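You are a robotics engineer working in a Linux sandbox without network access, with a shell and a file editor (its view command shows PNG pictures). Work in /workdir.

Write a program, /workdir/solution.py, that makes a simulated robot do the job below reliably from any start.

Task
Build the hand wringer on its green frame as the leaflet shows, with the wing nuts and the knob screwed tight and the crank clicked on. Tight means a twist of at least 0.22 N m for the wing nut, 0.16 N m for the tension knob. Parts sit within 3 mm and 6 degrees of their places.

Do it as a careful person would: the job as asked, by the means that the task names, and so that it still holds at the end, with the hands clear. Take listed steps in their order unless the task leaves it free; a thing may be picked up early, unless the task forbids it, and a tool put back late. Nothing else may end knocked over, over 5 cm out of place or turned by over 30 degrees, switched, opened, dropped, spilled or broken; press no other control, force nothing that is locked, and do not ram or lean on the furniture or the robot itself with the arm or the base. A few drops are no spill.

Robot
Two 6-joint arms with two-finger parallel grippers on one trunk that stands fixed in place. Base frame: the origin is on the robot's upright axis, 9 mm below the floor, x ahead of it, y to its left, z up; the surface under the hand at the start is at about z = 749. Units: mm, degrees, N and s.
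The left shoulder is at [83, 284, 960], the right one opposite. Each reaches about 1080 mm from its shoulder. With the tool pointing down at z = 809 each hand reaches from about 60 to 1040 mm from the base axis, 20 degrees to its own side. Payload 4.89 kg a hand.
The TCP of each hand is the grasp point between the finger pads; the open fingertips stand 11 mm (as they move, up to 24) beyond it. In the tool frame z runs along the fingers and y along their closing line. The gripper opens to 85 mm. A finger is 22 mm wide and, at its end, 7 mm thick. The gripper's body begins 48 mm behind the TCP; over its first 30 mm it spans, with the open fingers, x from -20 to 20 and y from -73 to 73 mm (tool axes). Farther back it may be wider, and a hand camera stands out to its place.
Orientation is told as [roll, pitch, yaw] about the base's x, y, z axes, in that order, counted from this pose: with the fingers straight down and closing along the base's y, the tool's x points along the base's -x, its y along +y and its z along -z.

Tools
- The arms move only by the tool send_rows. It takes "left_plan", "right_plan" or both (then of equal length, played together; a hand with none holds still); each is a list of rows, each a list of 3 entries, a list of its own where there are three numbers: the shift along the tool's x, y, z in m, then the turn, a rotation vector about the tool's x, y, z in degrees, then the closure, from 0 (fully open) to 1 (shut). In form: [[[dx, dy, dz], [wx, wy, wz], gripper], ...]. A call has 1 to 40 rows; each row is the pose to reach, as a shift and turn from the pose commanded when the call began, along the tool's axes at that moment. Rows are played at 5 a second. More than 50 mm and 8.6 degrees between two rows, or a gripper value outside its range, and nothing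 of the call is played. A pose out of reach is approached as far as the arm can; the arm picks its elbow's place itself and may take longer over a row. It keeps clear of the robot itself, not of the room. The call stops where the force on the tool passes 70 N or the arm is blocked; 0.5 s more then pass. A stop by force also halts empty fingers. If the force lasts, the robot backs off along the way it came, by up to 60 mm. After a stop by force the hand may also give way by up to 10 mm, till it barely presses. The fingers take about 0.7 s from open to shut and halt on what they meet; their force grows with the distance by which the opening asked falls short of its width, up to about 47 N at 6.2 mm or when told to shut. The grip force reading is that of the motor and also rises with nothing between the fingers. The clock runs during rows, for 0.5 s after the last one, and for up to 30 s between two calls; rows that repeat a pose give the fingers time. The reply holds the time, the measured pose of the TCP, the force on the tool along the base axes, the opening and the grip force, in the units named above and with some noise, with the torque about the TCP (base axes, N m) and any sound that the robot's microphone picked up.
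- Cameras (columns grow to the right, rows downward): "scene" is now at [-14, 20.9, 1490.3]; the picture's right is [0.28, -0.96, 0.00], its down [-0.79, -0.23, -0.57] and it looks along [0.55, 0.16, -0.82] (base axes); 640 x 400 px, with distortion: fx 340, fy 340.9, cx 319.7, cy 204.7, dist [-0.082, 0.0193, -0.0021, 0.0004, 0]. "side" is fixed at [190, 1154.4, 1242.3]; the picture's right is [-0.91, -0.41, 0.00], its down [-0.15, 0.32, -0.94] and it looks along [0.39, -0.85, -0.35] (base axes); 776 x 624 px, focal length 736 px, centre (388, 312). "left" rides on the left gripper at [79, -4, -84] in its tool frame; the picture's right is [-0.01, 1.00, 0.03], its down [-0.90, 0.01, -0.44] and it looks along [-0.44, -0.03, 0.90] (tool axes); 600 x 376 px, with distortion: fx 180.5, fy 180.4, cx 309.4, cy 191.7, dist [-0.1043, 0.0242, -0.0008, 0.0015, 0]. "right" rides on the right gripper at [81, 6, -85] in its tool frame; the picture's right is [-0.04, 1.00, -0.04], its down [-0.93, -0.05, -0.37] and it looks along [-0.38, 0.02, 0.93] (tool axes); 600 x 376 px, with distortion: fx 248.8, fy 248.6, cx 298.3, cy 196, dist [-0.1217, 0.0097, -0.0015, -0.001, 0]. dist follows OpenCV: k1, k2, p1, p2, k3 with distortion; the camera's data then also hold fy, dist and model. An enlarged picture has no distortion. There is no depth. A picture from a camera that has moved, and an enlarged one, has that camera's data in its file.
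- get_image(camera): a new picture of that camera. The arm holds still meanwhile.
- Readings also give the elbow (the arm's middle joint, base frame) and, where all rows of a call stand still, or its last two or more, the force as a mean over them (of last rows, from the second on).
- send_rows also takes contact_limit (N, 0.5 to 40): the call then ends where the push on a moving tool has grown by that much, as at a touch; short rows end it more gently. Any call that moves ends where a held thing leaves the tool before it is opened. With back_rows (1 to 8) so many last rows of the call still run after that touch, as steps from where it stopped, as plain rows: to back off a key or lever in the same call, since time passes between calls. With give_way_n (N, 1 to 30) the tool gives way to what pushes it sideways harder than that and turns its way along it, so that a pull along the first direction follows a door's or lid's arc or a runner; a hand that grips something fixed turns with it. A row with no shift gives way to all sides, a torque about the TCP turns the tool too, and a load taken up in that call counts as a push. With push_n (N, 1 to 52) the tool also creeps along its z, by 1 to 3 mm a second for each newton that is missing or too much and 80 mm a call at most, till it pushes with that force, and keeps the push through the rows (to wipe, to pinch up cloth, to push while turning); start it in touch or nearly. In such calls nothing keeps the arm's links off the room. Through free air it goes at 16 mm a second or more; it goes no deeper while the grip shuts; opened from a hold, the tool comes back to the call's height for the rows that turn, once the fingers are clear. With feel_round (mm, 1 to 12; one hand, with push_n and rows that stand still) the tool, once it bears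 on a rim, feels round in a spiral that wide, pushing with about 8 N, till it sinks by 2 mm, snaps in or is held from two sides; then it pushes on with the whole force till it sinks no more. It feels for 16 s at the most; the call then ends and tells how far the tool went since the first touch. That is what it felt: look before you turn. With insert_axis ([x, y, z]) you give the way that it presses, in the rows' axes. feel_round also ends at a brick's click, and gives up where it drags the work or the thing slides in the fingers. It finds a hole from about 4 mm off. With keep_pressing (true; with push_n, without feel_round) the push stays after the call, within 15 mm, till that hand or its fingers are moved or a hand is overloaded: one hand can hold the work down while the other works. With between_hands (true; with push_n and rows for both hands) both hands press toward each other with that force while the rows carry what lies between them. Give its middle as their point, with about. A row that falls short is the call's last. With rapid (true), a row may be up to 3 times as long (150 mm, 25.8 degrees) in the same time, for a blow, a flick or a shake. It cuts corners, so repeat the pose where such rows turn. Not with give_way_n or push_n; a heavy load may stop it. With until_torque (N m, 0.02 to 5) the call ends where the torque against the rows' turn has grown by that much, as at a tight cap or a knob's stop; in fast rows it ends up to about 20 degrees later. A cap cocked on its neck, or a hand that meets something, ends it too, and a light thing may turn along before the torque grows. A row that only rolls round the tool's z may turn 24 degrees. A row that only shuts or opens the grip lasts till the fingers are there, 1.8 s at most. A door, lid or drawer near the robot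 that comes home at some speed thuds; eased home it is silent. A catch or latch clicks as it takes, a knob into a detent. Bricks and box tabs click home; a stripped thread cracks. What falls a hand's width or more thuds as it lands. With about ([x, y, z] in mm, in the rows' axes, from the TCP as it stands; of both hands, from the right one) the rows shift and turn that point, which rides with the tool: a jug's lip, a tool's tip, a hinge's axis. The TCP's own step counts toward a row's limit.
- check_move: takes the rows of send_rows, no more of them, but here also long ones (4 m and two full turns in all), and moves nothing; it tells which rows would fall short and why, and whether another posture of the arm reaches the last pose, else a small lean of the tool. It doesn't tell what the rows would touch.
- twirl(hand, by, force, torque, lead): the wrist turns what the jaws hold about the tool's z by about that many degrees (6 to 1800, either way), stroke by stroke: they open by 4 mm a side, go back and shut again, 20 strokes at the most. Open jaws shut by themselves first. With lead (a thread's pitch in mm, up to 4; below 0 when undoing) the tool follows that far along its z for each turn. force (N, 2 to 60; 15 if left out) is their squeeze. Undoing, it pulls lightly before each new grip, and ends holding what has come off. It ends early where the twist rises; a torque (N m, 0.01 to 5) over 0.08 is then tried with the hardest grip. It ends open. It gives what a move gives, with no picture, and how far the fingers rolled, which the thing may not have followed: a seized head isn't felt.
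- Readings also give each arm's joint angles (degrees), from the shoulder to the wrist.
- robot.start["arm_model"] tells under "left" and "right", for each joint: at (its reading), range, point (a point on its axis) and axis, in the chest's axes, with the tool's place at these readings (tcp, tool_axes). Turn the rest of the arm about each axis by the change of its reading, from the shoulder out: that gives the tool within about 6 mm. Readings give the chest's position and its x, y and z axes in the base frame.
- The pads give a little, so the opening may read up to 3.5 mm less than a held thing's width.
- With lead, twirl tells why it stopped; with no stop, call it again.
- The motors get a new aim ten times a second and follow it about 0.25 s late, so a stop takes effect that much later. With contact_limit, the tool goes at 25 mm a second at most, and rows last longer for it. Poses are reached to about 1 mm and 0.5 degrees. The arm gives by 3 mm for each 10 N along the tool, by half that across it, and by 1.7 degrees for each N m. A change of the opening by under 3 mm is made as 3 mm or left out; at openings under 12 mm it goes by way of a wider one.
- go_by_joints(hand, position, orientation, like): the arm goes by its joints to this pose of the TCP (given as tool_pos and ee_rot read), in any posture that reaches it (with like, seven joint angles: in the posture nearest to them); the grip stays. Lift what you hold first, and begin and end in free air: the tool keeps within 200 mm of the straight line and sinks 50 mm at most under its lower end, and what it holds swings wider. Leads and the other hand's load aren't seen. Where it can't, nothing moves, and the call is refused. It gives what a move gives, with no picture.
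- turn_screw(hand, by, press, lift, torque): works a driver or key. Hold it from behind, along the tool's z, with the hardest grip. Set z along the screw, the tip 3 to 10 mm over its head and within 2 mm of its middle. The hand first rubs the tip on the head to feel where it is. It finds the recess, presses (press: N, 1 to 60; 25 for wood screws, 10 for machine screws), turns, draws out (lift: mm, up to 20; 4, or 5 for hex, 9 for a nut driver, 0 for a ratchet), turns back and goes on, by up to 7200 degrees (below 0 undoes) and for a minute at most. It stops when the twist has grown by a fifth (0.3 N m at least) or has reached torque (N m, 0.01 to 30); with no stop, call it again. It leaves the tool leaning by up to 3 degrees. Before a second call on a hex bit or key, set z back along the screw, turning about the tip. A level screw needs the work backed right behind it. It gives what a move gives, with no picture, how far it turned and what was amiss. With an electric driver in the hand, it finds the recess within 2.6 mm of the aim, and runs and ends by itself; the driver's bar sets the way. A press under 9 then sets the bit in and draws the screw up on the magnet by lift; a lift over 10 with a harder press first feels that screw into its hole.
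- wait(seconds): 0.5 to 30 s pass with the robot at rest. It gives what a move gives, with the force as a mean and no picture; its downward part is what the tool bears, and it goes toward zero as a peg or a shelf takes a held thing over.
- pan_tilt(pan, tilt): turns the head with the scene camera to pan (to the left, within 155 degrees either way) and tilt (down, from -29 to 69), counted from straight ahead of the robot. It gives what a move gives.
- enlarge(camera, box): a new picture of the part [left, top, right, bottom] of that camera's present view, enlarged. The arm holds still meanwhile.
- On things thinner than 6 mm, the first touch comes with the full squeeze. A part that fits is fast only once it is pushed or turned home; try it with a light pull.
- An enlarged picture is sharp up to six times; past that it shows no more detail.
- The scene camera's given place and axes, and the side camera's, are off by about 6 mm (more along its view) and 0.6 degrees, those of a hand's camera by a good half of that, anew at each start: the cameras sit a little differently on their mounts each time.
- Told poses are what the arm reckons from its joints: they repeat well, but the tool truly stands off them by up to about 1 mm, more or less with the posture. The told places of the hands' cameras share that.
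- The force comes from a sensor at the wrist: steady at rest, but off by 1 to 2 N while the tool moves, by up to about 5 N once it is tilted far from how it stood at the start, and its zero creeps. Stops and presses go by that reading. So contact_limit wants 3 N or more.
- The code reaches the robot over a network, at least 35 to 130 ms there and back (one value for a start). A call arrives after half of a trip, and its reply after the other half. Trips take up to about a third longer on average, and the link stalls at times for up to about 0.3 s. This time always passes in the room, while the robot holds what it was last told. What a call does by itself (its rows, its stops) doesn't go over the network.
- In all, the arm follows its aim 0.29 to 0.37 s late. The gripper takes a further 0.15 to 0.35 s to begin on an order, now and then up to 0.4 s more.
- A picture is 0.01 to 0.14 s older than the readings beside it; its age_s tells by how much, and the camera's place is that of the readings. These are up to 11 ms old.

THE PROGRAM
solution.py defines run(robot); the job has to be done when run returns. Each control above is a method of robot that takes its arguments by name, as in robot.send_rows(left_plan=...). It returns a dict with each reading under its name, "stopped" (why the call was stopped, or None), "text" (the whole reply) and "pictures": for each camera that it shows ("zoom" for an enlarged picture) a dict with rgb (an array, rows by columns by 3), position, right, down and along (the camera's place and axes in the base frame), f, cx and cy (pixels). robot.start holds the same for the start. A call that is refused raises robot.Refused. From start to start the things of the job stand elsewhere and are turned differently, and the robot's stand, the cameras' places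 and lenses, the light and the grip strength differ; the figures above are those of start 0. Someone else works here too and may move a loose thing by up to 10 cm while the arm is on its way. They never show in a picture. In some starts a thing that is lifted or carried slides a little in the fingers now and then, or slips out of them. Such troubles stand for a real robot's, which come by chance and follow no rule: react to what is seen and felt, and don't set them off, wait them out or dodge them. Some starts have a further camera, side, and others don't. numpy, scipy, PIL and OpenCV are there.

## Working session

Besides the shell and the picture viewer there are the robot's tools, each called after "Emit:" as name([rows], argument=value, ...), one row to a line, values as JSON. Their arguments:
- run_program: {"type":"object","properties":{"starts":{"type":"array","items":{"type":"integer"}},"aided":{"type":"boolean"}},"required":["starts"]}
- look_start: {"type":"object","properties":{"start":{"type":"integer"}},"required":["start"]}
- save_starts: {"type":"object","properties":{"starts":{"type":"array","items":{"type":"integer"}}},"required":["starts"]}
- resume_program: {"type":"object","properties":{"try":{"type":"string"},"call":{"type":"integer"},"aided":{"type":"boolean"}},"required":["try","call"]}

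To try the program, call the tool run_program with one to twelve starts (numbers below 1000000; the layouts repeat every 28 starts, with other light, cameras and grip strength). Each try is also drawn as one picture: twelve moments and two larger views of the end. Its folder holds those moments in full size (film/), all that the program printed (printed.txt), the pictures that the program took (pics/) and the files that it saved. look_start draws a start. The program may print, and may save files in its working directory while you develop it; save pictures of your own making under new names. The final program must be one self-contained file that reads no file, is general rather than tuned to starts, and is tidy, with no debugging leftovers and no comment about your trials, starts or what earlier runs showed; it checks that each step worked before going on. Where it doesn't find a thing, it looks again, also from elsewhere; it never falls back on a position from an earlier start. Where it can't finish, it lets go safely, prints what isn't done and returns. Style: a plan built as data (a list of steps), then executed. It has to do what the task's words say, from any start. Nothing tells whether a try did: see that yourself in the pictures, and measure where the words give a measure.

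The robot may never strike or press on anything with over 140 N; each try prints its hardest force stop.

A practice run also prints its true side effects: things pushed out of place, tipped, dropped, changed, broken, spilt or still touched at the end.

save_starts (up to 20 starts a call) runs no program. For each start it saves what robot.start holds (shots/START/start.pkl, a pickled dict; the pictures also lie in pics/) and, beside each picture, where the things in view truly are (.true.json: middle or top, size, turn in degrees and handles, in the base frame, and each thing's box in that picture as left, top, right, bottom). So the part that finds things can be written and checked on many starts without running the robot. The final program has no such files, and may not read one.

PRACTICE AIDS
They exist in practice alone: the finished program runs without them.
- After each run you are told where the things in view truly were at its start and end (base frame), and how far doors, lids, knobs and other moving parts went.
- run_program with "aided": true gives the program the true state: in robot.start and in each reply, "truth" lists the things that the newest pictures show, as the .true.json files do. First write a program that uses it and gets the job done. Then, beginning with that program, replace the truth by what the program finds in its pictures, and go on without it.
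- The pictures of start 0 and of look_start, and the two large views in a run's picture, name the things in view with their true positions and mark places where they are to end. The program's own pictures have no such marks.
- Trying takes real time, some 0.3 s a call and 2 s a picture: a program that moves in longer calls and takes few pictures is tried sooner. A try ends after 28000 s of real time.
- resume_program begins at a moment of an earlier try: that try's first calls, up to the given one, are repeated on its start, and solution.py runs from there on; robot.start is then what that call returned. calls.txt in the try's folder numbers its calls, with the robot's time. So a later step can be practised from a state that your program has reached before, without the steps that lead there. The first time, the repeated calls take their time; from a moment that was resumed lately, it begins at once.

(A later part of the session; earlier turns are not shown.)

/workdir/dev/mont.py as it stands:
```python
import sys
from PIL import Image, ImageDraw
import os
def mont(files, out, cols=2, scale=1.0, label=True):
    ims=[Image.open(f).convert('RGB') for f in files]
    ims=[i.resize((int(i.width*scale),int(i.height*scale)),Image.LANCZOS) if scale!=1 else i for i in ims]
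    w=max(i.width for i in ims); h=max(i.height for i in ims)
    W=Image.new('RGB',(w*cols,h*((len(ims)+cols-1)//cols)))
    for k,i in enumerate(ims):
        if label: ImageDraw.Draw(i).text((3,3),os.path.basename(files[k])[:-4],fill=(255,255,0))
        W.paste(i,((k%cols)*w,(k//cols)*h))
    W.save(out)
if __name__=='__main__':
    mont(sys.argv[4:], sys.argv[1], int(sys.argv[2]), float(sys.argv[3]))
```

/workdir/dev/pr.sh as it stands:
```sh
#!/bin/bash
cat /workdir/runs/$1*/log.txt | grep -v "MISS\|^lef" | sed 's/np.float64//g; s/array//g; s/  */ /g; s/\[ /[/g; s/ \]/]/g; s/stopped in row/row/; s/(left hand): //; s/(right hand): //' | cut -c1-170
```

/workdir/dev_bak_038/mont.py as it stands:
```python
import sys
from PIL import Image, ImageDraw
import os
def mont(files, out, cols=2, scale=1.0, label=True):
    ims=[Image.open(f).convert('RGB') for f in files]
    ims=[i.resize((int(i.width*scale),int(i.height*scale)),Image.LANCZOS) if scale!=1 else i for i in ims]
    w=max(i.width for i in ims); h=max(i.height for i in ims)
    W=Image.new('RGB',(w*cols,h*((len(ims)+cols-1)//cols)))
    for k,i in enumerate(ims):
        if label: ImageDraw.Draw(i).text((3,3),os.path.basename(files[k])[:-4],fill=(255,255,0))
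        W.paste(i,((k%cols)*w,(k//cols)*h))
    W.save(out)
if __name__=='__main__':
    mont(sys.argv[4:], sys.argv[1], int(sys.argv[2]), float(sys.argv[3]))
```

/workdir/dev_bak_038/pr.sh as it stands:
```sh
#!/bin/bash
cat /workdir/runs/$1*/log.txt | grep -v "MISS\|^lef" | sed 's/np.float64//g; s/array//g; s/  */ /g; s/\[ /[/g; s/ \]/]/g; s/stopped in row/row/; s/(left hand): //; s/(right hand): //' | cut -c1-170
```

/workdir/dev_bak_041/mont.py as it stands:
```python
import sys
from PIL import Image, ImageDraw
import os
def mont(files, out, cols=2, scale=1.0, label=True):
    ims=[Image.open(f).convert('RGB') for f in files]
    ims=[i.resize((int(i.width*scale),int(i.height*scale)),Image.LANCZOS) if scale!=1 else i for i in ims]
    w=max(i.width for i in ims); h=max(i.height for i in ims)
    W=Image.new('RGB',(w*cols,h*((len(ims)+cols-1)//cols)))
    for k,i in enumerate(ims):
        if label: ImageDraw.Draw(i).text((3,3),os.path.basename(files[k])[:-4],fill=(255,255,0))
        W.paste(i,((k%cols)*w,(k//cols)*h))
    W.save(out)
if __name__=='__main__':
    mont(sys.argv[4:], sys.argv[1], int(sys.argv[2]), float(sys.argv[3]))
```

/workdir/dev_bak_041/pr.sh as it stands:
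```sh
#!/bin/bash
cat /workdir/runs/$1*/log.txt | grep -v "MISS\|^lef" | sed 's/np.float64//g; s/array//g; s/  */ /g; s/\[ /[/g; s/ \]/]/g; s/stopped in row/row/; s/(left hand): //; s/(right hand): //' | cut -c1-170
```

Emit:
run_program(starts=[270,5044,5033,273,274,275,276,277], aided=true)

```text
start 270: the program ran to its end; ended at 1266 s after 591 calls; force stops 0; side effects: none; picture: runs/047_start270/film.png
truly, at the start (base frame, mm): drip pan middle [435.0, 230.0, 749.0], turned -84.0 degrees; pale bearing block middle [456.0, -78.0, 749.0], turned -62.0 degrees; dark bearing block middle [340.0, 44.0, 755.0], turned 95.0 degrees; coil spring middle [351.0, 444.0, 752.0], turned -160.0 degrees; feed board middle [609.0, -119.0, 744.0], turned -3.0 degrees; pale bearing block middle [364.0, -45.0, 749.0], turned 21.0 degrees; dark bearing block middle [707.0, 6.0, 755.0], turned -138.0 degrees; coil spring middle [490.0, 92.0, 752.0], turned 122.0 degrees; feed board middle [617.0, -244.0, 744.0], turned 170.0 degrees; grey roller middle [643.0, 623.0, 768.0], turned 111.0 degrees; white roller middle [605.0, 694.0, 768.0], turned 111.0 degrees; pressure bar middle [732.0, 398.0, 744.0], turned 12.0 degrees; top bridge middle [344.0, 228.0, 748.0], turned -87.0 degrees; gear guard middle [474.0, 456.0, 792.0], turned 152.0 degrees; wing nut middle [445.0, -250.0, 747.0], turned -152.0 degrees; wing nut middle [417.0, 564.0, 747.0], turned 49.0 degrees
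truly, at the end (base frame, mm): drip pan middle [563.0, 265.0, 757.0], turned -89.0 degrees; pale bearing block middle [564.0, 161.0, 807.0], turned -89.0 degrees; dark bearing block middle [565.0, 161.0, 883.0], turned 91.0 degrees; coil spring middle [565.0, 161.0, 903.0], turned 65.0 degrees; feed board middle [623.0, 265.0, 824.0], turned 91.0 degrees; pale bearing block middle [561.0, 371.0, 807.0], turned 91.0 degrees; dark bearing block middle [562.0, 371.0, 883.0], turned 91.0 degrees; coil spring middle [563.0, 371.0, 902.0], turned 64.0 degrees; feed board middle [503.0, 265.0, 824.0], turned -89.0 degrees; grey roller middle [564.0, 264.0, 819.0], turned 1.0 degrees; white roller middle [564.0, 273.0, 865.0], turned 1.0 degrees; pressure bar middle [564.0, 266.0, 923.0], turned -89.0 degrees; top bridge middle [563.0, 266.0, 946.0], turned -89.0 degrees; gear guard middle [561.0, 399.0, 842.0], turned -89.0 degrees; wing nut middle [591.0, 161.0, 959.0], turned 146.0 degrees; wing nut middle [536.0, 370.0, 959.0], turned -64.0 degrees
The wringer is built.

start 5044: the program ran to its end; ended at 1302 s after 600 calls; force stops 0; side effects: none; picture: runs/047_start5044/film.png
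truly, at the start (base frame, mm): drip pan middle [448.0, 164.0, 758.0], turned -106.0 degrees; pale bearing block middle [355.0, 509.0, 758.0], turned -123.0 degrees; dark bearing block middle [376.0, -91.0, 764.0], turned 20.0 degrees; coil spring middle [340.0, 2.0, 761.0], turned 130.0 degrees; feed board middle [518.0, -214.0, 753.0], turned 165.0 degrees; pale bearing block middle [683.0, 94.0, 758.0], turned 149.0 degrees; dark bearing block middle [744.0, 283.0, 764.0], turned 68.0 degrees; coil spring middle [648.0, -42.0, 761.0], turned -151.0 degrees; feed board middle [479.0, -347.0, 753.0], turned 164.0 degrees; grey roller middle [608.0, 635.0, 777.0], turned -94.0 degrees; white roller middle [613.0, 554.0, 777.0], turned -94.0 degrees; pressure bar middle [591.0, 431.0, 753.0], turned 15.0 degrees; top bridge middle [342.0, 156.0, 757.0], turned -91.0 degrees; gear guard middle [432.0, 316.0, 801.0], turned -23.0 degrees; wing nut middle [487.0, -2.0, 756.0], turned -151.0 degrees; wing nut middle [493.0, 59.0, 756.0], turned -31.0 degrees
truly, at the end (base frame, mm): drip pan middle [581.0, 170.0, 766.0], turned 89.0 degrees; pale bearing block middle [583.0, 275.0, 816.0], turned -91.0 degrees; dark bearing block middle [579.0, 65.0, 891.0], turned 89.0 degrees; coil spring middle [583.0, 276.0, 911.0], turned 173.0 degrees; feed board middle [642.0, 168.0, 833.0], turned 89.0 degrees; pale bearing block middle [578.0, 65.0, 816.0], turned -91.0 degrees; dark bearing block middle [583.0, 275.0, 891.0], turned 89.0 degrees; coil spring middle [580.0, 66.0, 911.0], turned 178.0 degrees; feed board middle [521.0, 172.0, 833.0], turned -91.0 degrees; grey roller middle [582.0, 168.0, 828.0], turned -1.0 degrees; white roller middle [582.0, 178.0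, 874.0], turned -1.0 degrees; pressure bar middle [582.0, 170.0, 931.0], turned -91.0 degrees; top bridge middle [581.0, 170.0, 955.0], turned -91.0 degrees; gear guard middle [584.0, 303.0, 851.0], turned -92.0 degrees; wing nut middle [605.0, 64.0, 968.0], turned 87.0 degrees; wing nut middle [557.0, 275.0, 968.0], turned 114.0 degrees
Fitting the coil spring: the fingers did not close on the coil spring.
Fitting the tension knob: the tension knob has to be taken in another way.
The wringer is built.

start 5033: the program ran to its end; ended at 1493 s after 698 calls; force stops 0; side effects: none; picture: runs/047_start5033/film.png
truly, at the start (base frame, mm): drip pan middle [560.0, 274.0, 759.0], turned -105.0 degrees; pale bearing block middle [534.0, 117.0, 760.0], turned -154.0 degrees; dark bearing block middle [628.0, 249.0, 765.0], turned 5.0 degrees; coil spring middle [593.0, -7.0, 762.0], turned -60.0 degrees; feed board middle [697.0, -157.0, 754.0], turned -7.0 degrees; pale bearing block middle [486.0, 42.0, 760.0], turned 52.0 degrees; dark bearing block middle [535.0, 466.0, 765.0], turned -154.0 degrees; coil spring middle [780.0, 283.0, 762.0], turned 122.0 degrees; feed board middle [603.0, -271.0, 754.0], turned -19.0 degrees; grey roller middle [642.0, 594.0, 779.0], turned 71.0 degrees; white roller middle [659.0, 673.0, 779.0], turned 71.0 degrees; pressure bar middle [727.0, 480.0, 754.0], turned -11.0 degrees; top bridge middle [470.0, 278.0, 758.0], turned -97.0 degrees; gear guard middle [596.0, 407.0, 802.0], turned 115.0 degrees; wing nut middle [608.0, 50.0, 757.0], turned 145.0 degrees; wing nut middle [775.0, 205.0, 757.0], turned 157.0 degrees
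truly, at the end (base frame, mm): drip pan middle [699.0, 243.0, 767.0], turned -94.0 degrees; pale bearing block middle [691.0, 139.0, 818.0], turned -94.0 degrees; dark bearing block middle [691.0, 139.0, 894.0], turned 86.0 degrees; coil spring middle [706.0, 348.0, 913.0], turned -38.0 degrees; feed board middle [638.0, 248.0, 834.0], turned 86.0 degrees; pale bearing block middle [706.0, 349.0, 818.0], turned 86.0 degrees; dark bearing block middle [706.0, 348.0, 894.0], turned -94.0 degrees; feed board middle [760.0, 239.0, 834.0], turned 86.0 degrees; grey roller middle [700.0, 241.0, 830.0], turned -4.0 degrees; white roller middle [700.0, 251.0, 876.0], turned -4.0 degrees; pressure bar middle [699.0, 244.0, 933.0], turned 86.0 degrees; top bridge middle [698.0, 242.0, 956.0], turned -94.0 degrees; gear guard middle [709.0, 376.0, 852.0], turned -94.0 degrees; wing nut middle [680.0, 350.0, 969.0], turned -67.0 degrees; wing nut middle [717.0, 136.0, 969.0], turned -100.0 degrees; tension knob middle [698.0, 242.0, 971.0], turned -154.0 degrees
Fitting the pale bearing block: the pale bearing block slipped from the fingers.
The wringer is built.

start 273: the program ran to its end; ended at 2262 s after 860 calls; force stops 0; side effects: none; picture: runs/047_start273/film.png
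truly, at the start (base frame, mm): drip pan middle [560.0, 274.0, 759.0], turned -105.0 degrees; pale bearing block middle [534.0, 117.0, 760.0], turned -154.0 degrees; dark bearing block middle [628.0, 249.0, 765.0], turned 5.0 degrees; coil spring middle [593.0, -7.0, 762.0], turned -60.0 degrees; feed board middle [697.0, -157.0, 754.0], turned -7.0 degrees; pale bearing block middle [486.0, 42.0, 760.0], turned 52.0 degrees; dark bearing block middle [535.0, 466.0, 765.0], turned -154.0 degrees; coil spring middle [780.0, 282.0, 762.0], turned 122.0 degrees; feed board middle [602.0, -271.0, 754.0], turned -19.0 degrees; grey roller middle [642.0, 593.0, 779.0], turned 71.0 degrees; white roller middle [660.0, 672.0, 779.0], turned 71.0 degrees; pressure bar middle [728.0, 479.0, 754.0], turned -11.0 degrees; top bridge middle [470.0, 278.0, 758.0], turned -97.0 degrees; gear guard middle [596.0, 406.0, 802.0], turned 115.0 degrees; wing nut middle [608.0, 50.0, 757.0], turned 145.0 degrees; wing nut middle [775.0, 204.0, 757.0], turned 157.0 degrees
truly, at the end (base frame, mm): drip pan middle [698.0, 242.0, 767.0], turned -94.0 degrees; pale bearing block middle [692.0, 138.0, 818.0], turned -94.0 degrees; dark bearing block middle [692.0, 138.0, 893.0], turned 86.0 degrees; coil spring middle [706.0, 347.0, 913.0], turned -35.0 degrees; feed board middle [697.0, -157.0, 754.0], turned -7.0 degrees; pale bearing block middle [707.0, 348.0, 818.0], turned 85.0 degrees; dark bearing block middle [707.0, 347.0, 893.0], turned -94.0 degrees; feed board middle [602.0, -271.0, 754.0], turned -19.0 degrees; grey roller middle [699.0, 239.0, 830.0], turned -4.0 degrees; white roller middle [700.0, 249.0, 876.0], turned -4.0 degrees; pressure bar middle [699.0, 242.0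, 933.0], turned 86.0 degrees; top bridge middle [700.0, 242.0, 956.0], turned -94.0 degrees; gear guard middle [709.0, 376.0, 852.0], turned -94.0 degrees; wing nut middle [681.0, 349.0, 969.0], turned -67.0 degrees; wing nut middle [752.0, 195.0, 762.0], turned 101.0 degrees; tension knob middle [453.0, -38.0, 768.0], turned -63.0 degrees
Fitting the pale bearing block: the fingers did not close on the pale bearing block.
Fitting the wing nut: there is no room to take the wing nut.
Fitting the wing nut: there is no room to take the wing nut.
Fitting the wing nut: there is no room to take the wing nut.
Fitting the wing nut: 'NoneType' object has no attribute 'screen'.
Fitting the wing nut: there is no room to take the wing nut.
Fitting the wing nut: there is no room to take the wing nut.
Fitting the wing nut: there is no room to take the wing nut.
Fitting the wing nut: there is no room to take the wing nut.
Fitting the wing nut: there is no room to take the wing nut.
Fitting the wing nut: there is no room to take the wing nut.
Fitting the wing nut: there is no room to take the wing nut.
Fitting the wing nut: there is no room to take the wing nut.
Fitting the wing nut: there is no room to take the wing nut.
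Fitting the wing nut: there is no room to take the wing nut.
Not fitted: wing nut, tension knob, feed board, feed board, crank.

start 274: the program ran to its end; ended at 1354 s after 614 calls; force stops 0; side effects: none; picture: runs/047_start274/film.png
truly, at the start (base frame, mm): drip pan middle [634.0, 165.0, 760.0], turned -81.0 degrees; pale bearing block middle [637.0, -68.0, 761.0], turned 30.0 degrees; dark bearing block middle [640.0, 367.0, 766.0], turned 107.0 degrees; coil spring middle [589.0, -95.0, 763.0], turned 60.0 degrees; feed board middle [842.0, -123.0, 755.0], turned 13.0 degrees; pale bearing block middle [606.0, -350.0, 761.0], turned -27.0 degrees; dark bearing block middle [707.0, 145.0, 766.0], turned 99.0 degrees; coil spring middle [679.0, -299.0, 763.0], turned -75.0 degrees; feed board middle [858.0, -273.0, 755.0], turned 60.0 degrees; grey roller middle [856.0, 552.0, 780.0], turned 127.0 degrees; white roller middle [800.0, 610.0, 780.0], turned 127.0 degrees; pressure bar middle [803.0, 382.0, 755.0], turned 4.0 degrees; top bridge middle [542.0, 248.0, 759.0], turned -86.0 degrees; gear guard middle [549.0, 437.0, 803.0], turned 120.0 degrees; wing nut middle [667.0, 290.0, 758.0], turned 162.0 degrees; wing nut middle [720.0, 60.0, 758.0], turned -130.0 degrees
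truly, at the end (base frame, mm): drip pan middle [782.0, 196.0, 768.0], turned 96.0 degrees; pale bearing block middle [771.0, 301.0, 819.0], turned 96.0 degrees; dark bearing block middle [771.0, 301.0, 894.0], turned 95.0 degrees; coil spring middle [771.0, 301.0, 914.0], turned 112.0 degrees; feed board middle [721.0, 190.0, 835.0], turned 96.0 degrees; pale bearing block middle [791.0, 92.0, 819.0], turned -84.0 degrees; dark bearing block middle [791.0, 92.0, 894.0], turned 95.0 degrees; coil spring middle [791.0, 91.0, 914.0], turned -68.0 degrees; feed board middle [842.0, 202.0, 835.0], turned 96.0 degrees; grey roller middle [782.0, 194.0, 831.0], turned 6.0 degrees; white roller middle [781.0, 204.0, 876.0], turned 5.0 degrees; pressure bar middle [782.0, 195.0, 934.0], turned 96.0 degrees; top bridge middle [781.0, 196.0, 957.0], turned -84.0 degrees; gear guard middle [769.0, 329.0, 853.0], turned -84.0 degrees; wing nut middle [745.0, 298.0, 970.0], turned -58.0 degrees; wing nut middle [817.0, 94.0, 970.0], turned 93.0 degrees
The wringer is built.

start 275: the program ran to its end; ended at 1314 s after 615 calls; force stops 0; side effects: none; picture: runs/047_start275/film.png
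truly, at the start (base frame, mm): drip pan middle [348.0, 233.0, 747.0], turned -87.0 degrees; pale bearing block middle [333.0, -63.0, 748.0], turned -7.0 degrees; dark bearing block middle [349.0, 46.0, 753.0], turned -16.0 degrees; coil spring middle [552.0, 6.0, 750.0], turned 62.0 degrees; feed board middle [571.0, 455.0, 742.0], turned 164.0 degrees; pale bearing block middle [469.0, 388.0, 748.0], turned 129.0 degrees; dark bearing block middle [530.0, -92.0, 753.0], turned 168.0 degrees; coil spring middle [403.0, 312.0, 750.0], turned 156.0 degrees; feed board middle [417.0, -285.0, 742.0], turned -90.0 degrees; grey roller middle [501.0, 589.0, 767.0], turned 86.0 degrees; white roller middle [496.0, 670.0, 767.0], turned 86.0 degrees; pressure bar middle [477.0, -162.0, 742.0], turned -8.0 degrees; top bridge middle [262.0, 172.0, 746.0], turned -85.0 degrees; gear guard middle [284.0, 532.0, 790.0], turned -40.0 degrees; wing nut middle [335.0, -355.0, 745.0], turned -9.0 degrees; wing nut middle [352.0, 424.0, 745.0], turned 144.0 degrees
truly, at the end (base frame, mm): drip pan middle [490.0, 205.0, 755.0], turned 92.0 degrees; pale bearing block middle [493.0, 100.0, 806.0], turned 92.0 degrees; dark bearing block middle [485.0, 310.0, 881.0], turned 92.0 degrees; coil spring middle [485.0, 310.0, 901.0], turned 94.0 degrees; feed board middle [429.0, 201.0, 822.0], turned 92.0 degrees; pale bearing block middle [485.0, 310.0, 806.0], turned 92.0 degrees; dark bearing block middle [494.0, 100.0, 881.0], turned 92.0 degrees; coil spring middle [493.0, 100.0, 901.0], turned -172.0 degrees; feed board middle [550.0, 207.0, 822.0], turned -88.0 degrees; grey roller middle [490.0, 203.0, 818.0], turned 2.0 degrees; white roller middle [490.0, 212.0, 864.0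], turned 2.0 degrees; pressure bar middle [490.0, 205.0, 921.0], turned 92.0 degrees; top bridge middle [490.0, 205.0, 944.0], turned 92.0 degrees; gear guard middle [484.0, 338.0, 840.0], turned -88.0 degrees; wing nut middle [519.0, 100.0, 957.0], turned -91.0 degrees; wing nut middle [459.0, 308.0, 957.0], turned 115.0 degrees
The wringer is built.

start 276: the program ran to its end; ended at 1320 s after 589 calls; force stops 0; side effects: none; picture: runs/047_start276/film.png
truly, at the start (base frame, mm): drip pan middle [395.0, 126.0, 742.0], turned -90.0 degrees; pale bearing block middle [589.0, -42.0, 742.0], turned 54.0 degrees; dark bearing block middle [328.0, -41.0, 748.0], turned -51.0 degrees; coil spring middle [284.0, -195.0, 745.0], turned 21.0 degrees; feed board middle [452.0, -249.0, 737.0], turned -165.0 degrees; pale bearing block middle [402.0, 383.0, 742.0], turned -112.0 degrees; dark bearing block middle [482.0, -21.0, 748.0], turned 12.0 degrees; coil spring middle [284.0, -357.0, 745.0], turned 168.0 degrees; feed board middle [454.0, 665.0, 737.0], turned 15.0 degrees; grey roller middle [577.0, 441.0, 762.0], turned 86.0 degrees; white roller middle [579.0, 521.0, 762.0], turned 86.0 degrees; pressure bar middle [501.0, -317.0, 737.0], turned -172.0 degrees; top bridge middle [305.0, 177.0, 741.0], turned -93.0 degrees; gear guard middle [466.0, 333.0, 785.0], turned 102.0 degrees; wing nut middle [616.0, 49.0, 740.0], turned 152.0 degrees; wing nut middle [383.0, 480.0, 740.0], turned 143.0 degrees
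truly, at the end (base frame, mm): drip pan middle [515.0, 146.0, 750.0], turned 88.0 degrees; pale bearing block middle [510.0, 41.0, 800.0], turned -92.0 degrees; dark bearing block middle [518.0, 251.0, 876.0], turned -92.0 degrees; coil spring middle [518.0, 251.0, 896.0], turned 65.0 degrees; feed board middle [575.0, 143.0, 817.0], turned -92.0 degrees; pale bearing block middle [518.0, 251.0, 800.0], turned -92.0 degrees; dark bearing block middle [510.0, 41.0, 876.0], turned -92.0 degrees; coil spring middle [510.0, 41.0, 896.0], turned -164.0 degrees; feed board middle [454.0, 148.0, 817.0], turned -92.0 degrees; grey roller middle [515.0, 144.0, 813.0], turned -2.0 degrees; white roller middle [515.0, 154.0, 858.0], turned -2.0 degrees; pressure bar middle [516.0, 146.0, 916.0], turned -92.0 degrees; top bridge middle [515.0, 146.0, 939.0], turned -92.0 degrees; gear guard middle [519.0, 278.0, 835.0], turned -92.0 degrees; wing nut middle [537.0, 40.0, 952.0], turned -96.0 degrees; wing nut middle [493.0, 251.0, 952.0], turned -66.0 degrees
The wringer is built.

start 277: the program ran to its end; ended at 1320 s after 588 calls; force stops 0; side effects: none; picture: runs/047_start277/film.png
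truly, at the start (base frame, mm): drip pan middle [648.0, 217.0, 751.0], turned -90.0 degrees; pale bearing block middle [638.0, 413.0, 751.0], turned -124.0 degrees; dark bearing block middle [836.0, -21.0, 757.0], turned 74.0 degrees; coil spring middle [808.0, 257.0, 754.0], turned 5.0 degrees; feed board middle [795.0, -109.0, 746.0], turned 6.0 degrees; pale bearing block middle [857.0, 63.0, 751.0], turned -81.0 degrees; dark bearing block middle [509.0, 415.0, 757.0], turned -53.0 degrees; coil spring middle [596.0, -310.0, 754.0], turned 135.0 degrees; feed board middle [768.0, -288.0, 746.0], turned 144.0 degrees; grey roller middle [742.0, 597.0, 771.0], turned 98.0 degrees; white roller middle [721.0, 674.0, 771.0], turned 98.0 degrees; pressure bar middle [699.0, 512.0, 746.0], turned 11.0 degrees; top bridge middle [515.0, 253.0, 750.0], turned -90.0 degrees; gear guard middle [821.0, 407.0, 794.0], turned -113.0 degrees; wing nut middle [669.0, 81.0, 749.0], turned 52.0 degrees; wing nut middle [665.0, -168.0, 749.0], turned 121.0 degrees
truly, at the end (base frame, mm): drip pan middle [738.0, 228.0, 759.0], turned 96.0 degrees; pale bearing block middle [727.0, 333.0, 809.0], turned -84.0 degrees; dark bearing block middle [749.0, 125.0, 885.0], turned 96.0 degrees; coil spring middle [748.0, 124.0, 904.0], turned -124.0 degrees; feed board middle [678.0, 223.0, 826.0], turned 96.0 degrees; pale bearing block middle [749.0, 125.0, 809.0], turned -84.0 degrees; dark bearing block middle [727.0, 333.0, 885.0], turned -84.0 degrees; coil spring middle [728.0, 333.0, 904.0], turned -174.0 degrees; feed board middle [798.0, 235.0, 826.0], turned 96.0 degrees; grey roller middle [739.0, 227.0, 822.0], turned 6.0 degrees; white roller middle [738.0, 237.0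, 867.0], turned 6.0 degrees; pressure bar middle [738.0, 228.0, 924.0], turned -84.0 degrees; top bridge middle [738.0, 228.0, 948.0], turned -84.0 degrees; gear guard middle [723.0, 361.0, 844.0], turned -84.0 degrees; wing nut middle [775.0, 127.0, 961.0], turned -37.0 degrees; wing nut middle [701.0, 330.0, 961.0], turned 158.0 degrees
The wringer is built.
```

```bash
cd /workdir/dev; ./pr.sh 047_start273 | awk '/^DONE/{buf=""} {buf=buf"\n"$0} END{print buf}' | grep -v "best pose\|sightings" | cut -c1-150 | head -44; R=../runs/047_start273; python3 mont.py /tmp/m.jpg 2 1 $(ls $R/d*inspect_wing_nut.jpg | sed -n '1p;2p;3p;$p')
```

```text
DONE wing nut 379 817.1 867 73
draw out wing nut left 32.97 5.3 40 17.95 [-160. 260.]
 locate wing nut left 0.97 [0.93 0.75 0.5 -0.03 0.99 4.79]
 inspect wing nut 0.94 0.52 [751.76 194.48 761.84] [0.22 0.54 0.81] TRUE[1.4 1. 0.1]
Fitting the wing nut: there is no room to take the wing nut.
 inspect wing nut 0.91 0.51 [751.91 194.42 761.5] [0.22 0.54 0.81] TRUE[1.3 1. 0.5]
Fitting the wing nut: there is no room to take the wing nut.
 inspect wing nut 0.91 0.51 [751.85 194.25 761.78] [0.22 0.54 0.81] TRUE[1.3 1.2 0.2]
Fitting the wing nut: there is no room to take the wing nut.
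 inspect wing nut 0.75 0.51 [751.95 194.77 761.57] [0.23 0.53 0.81] TRUE[1.3 0.8 0.3]
head 0.66 [-1.98 -3.76 -1.35 0.34 -0.24 0.17]
Fitting the wing nut: 'NoneType' object has no attribute 'screen'.
BUG Traceback (most recent call last):
 File "solution.py", line 2382, in perform
 self.account_for(thing, step)
 ~~~~~~~~~~~~~~~~^^^^^^^^^^^^^
 File "solution.py", line 2361, in account_for
 or (not self.find_again(kind, thing.centre) and support > 0.55 - kind.ragged)
 ~~~~~~~~~~~~~~~^^^^^^^^^^^^^^^^^^^^
 File "solution.py", line 1567, in find_again
 for thing in self.candidates(kind, spot):
 ~~~~~~~~~~~~~~~^^^^^^^^^^^^
 File "solution.py", line 1555, in candidates
 views = [Overhead(picture, space, known + [arm.screen(picture)]) for picture, arm in shots]
 ^^^^^^^^^^
AttributeError: 'NoneType' object has no attribute 'screen'

 inspect wing nut 0.84 0.51 [751.88 194.42 761.66] [0.23 0.54 0.81] TRUE[1.3 1.1 0.2]
Fitting the wing nut: there is no room to take the wing nut.
 inspect wing nut 0.87 0.52 [751.91 194.46 761.44] [0.22 0.54 0.81] TRUE[1.2 1. 0.5]
Fitting the wing nut: there is no room to take the wing nut.
 inspect wing nut 0.9 0.52 [752.1 194.45 762.11] [0.23 0.54 0.81] TRUE[1.1 1.1 -0.2]
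Fitting the wing nut: there is no room to take the wing nut.
 inspect wing nut 0.91 0.51 [751.93 194.39 761.77] [0.22 0.54 0.81] TRUE[1.2 1.1 0.2]
Fitting the wing nut: there is no room to take the wing nut.
 inspect wing nut 0.91 0.51 [751.9 194.46 761.41] [0.22 0.54 0.81] TRUE[1.2 1. 0.5]
Fitting the wing nut: there is no room to take the wing nut.
 inspect wing nut 0.91 0.5 [751.84 194.38 761.67] [0.22 0.54 0.81] TRUE[1.3 1.1 0.2]
Fitting the wing nut: there is no room to take the wing nut.
 inspect wing nut 0.85 0.51 [751.77 194.47 761.57] [0.22 0.54 0.81] TRUE[1.4 1. 0.3]
Fitting the wing nut: there is no room to take the wing nut.
 inspect wing nut 0.92 0.51 [751.87 194.51 761.6] [0.22 0.54 0.81] TRUE[1.3 0.9 0.3]
Fitting the wing nut: there is no room to take the wing nut.
```

View /tmp/m.jpg

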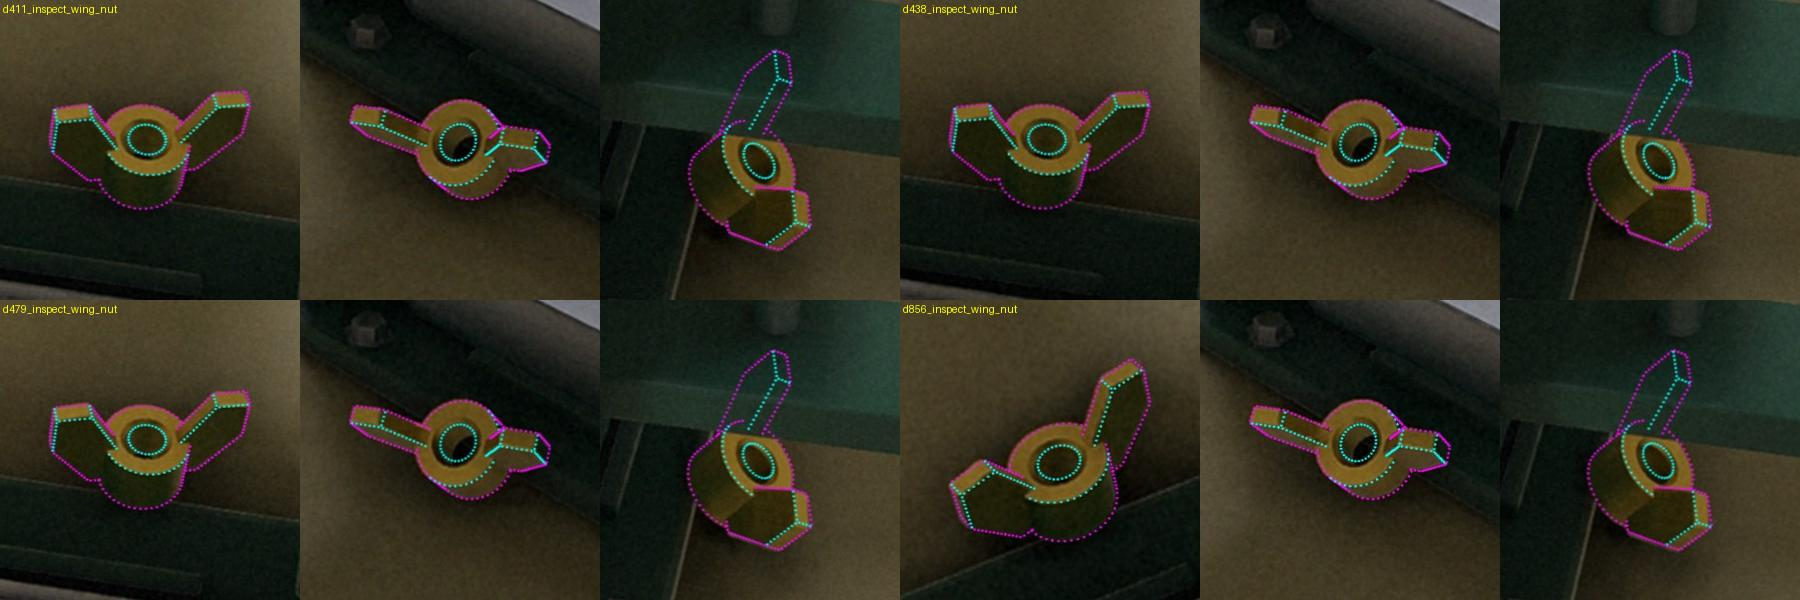

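```bash
cd /workdir/dev && cat PARTS && wc -l p*.py
```

```text
p1_geom.py p2_parts.py p3_robot.py p4_see.py p5_world.py p5b_survey.py p6_hand.py p7_job.py
   379 p1_geom.py
   274 p2_parts.py
   204 p3_robot.py
   253 p4_see.py
   193 p5_world.py
   275 p5b_survey.py
   438 p6_hand.py
   422 p7_job.py
     7 plot.py
  2445 total
[ctx3] leaflet = A3 420x297 leaning back 30 deg (top 150 behind foot, 258 high); grid lines: x -201..201 step 67.2, from foot 8, 94.5, 182, 269 along slope. cradle = H: rails at y=+-55 (10 wide), x +-72, ~14 high; rollers 80 apart.
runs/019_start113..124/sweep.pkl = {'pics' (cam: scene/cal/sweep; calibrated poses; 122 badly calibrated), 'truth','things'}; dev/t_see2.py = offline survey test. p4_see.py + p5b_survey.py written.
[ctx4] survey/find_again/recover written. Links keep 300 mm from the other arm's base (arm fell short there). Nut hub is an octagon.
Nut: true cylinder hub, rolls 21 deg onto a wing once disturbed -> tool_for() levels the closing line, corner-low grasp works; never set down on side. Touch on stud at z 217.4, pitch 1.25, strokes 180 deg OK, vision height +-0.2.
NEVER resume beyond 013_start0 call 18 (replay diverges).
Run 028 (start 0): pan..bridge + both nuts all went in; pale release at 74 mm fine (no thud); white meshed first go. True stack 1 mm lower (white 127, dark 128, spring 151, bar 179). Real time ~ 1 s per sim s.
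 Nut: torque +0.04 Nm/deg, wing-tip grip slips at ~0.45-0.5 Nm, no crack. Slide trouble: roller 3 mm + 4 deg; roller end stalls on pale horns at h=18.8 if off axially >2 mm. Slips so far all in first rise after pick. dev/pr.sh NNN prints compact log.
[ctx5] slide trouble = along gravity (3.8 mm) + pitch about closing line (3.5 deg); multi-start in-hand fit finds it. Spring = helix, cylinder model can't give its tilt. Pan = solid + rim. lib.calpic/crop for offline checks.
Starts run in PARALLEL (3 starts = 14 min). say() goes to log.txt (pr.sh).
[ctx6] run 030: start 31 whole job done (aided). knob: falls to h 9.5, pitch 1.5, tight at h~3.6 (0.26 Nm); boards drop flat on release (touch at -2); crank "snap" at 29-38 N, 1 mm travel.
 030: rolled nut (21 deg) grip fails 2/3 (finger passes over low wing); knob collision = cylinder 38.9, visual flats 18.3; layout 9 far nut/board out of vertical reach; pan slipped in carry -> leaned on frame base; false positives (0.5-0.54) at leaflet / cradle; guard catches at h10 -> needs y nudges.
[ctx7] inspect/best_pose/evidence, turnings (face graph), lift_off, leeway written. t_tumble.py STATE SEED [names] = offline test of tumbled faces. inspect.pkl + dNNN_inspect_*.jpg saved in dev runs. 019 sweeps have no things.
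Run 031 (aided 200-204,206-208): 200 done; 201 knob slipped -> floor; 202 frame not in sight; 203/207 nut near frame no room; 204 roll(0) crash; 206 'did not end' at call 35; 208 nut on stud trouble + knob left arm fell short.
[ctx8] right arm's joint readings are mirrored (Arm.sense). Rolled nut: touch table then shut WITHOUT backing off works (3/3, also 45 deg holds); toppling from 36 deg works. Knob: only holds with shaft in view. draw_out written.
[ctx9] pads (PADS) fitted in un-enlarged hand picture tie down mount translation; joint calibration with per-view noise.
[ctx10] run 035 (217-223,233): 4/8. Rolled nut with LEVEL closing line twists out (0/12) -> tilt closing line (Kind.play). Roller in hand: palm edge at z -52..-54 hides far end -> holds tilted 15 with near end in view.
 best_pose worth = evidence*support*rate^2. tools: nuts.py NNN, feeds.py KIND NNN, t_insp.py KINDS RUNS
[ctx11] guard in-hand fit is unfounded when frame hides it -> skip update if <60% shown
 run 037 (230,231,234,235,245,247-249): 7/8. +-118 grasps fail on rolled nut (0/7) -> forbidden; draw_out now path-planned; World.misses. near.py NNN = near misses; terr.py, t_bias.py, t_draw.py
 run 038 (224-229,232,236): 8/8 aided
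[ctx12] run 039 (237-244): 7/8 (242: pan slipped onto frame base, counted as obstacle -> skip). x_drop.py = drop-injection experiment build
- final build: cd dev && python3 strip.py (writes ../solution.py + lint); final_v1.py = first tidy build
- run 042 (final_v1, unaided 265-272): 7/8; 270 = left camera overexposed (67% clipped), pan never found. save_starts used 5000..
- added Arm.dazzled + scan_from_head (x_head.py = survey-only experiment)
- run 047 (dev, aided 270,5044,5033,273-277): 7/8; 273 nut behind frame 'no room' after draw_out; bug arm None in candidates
```

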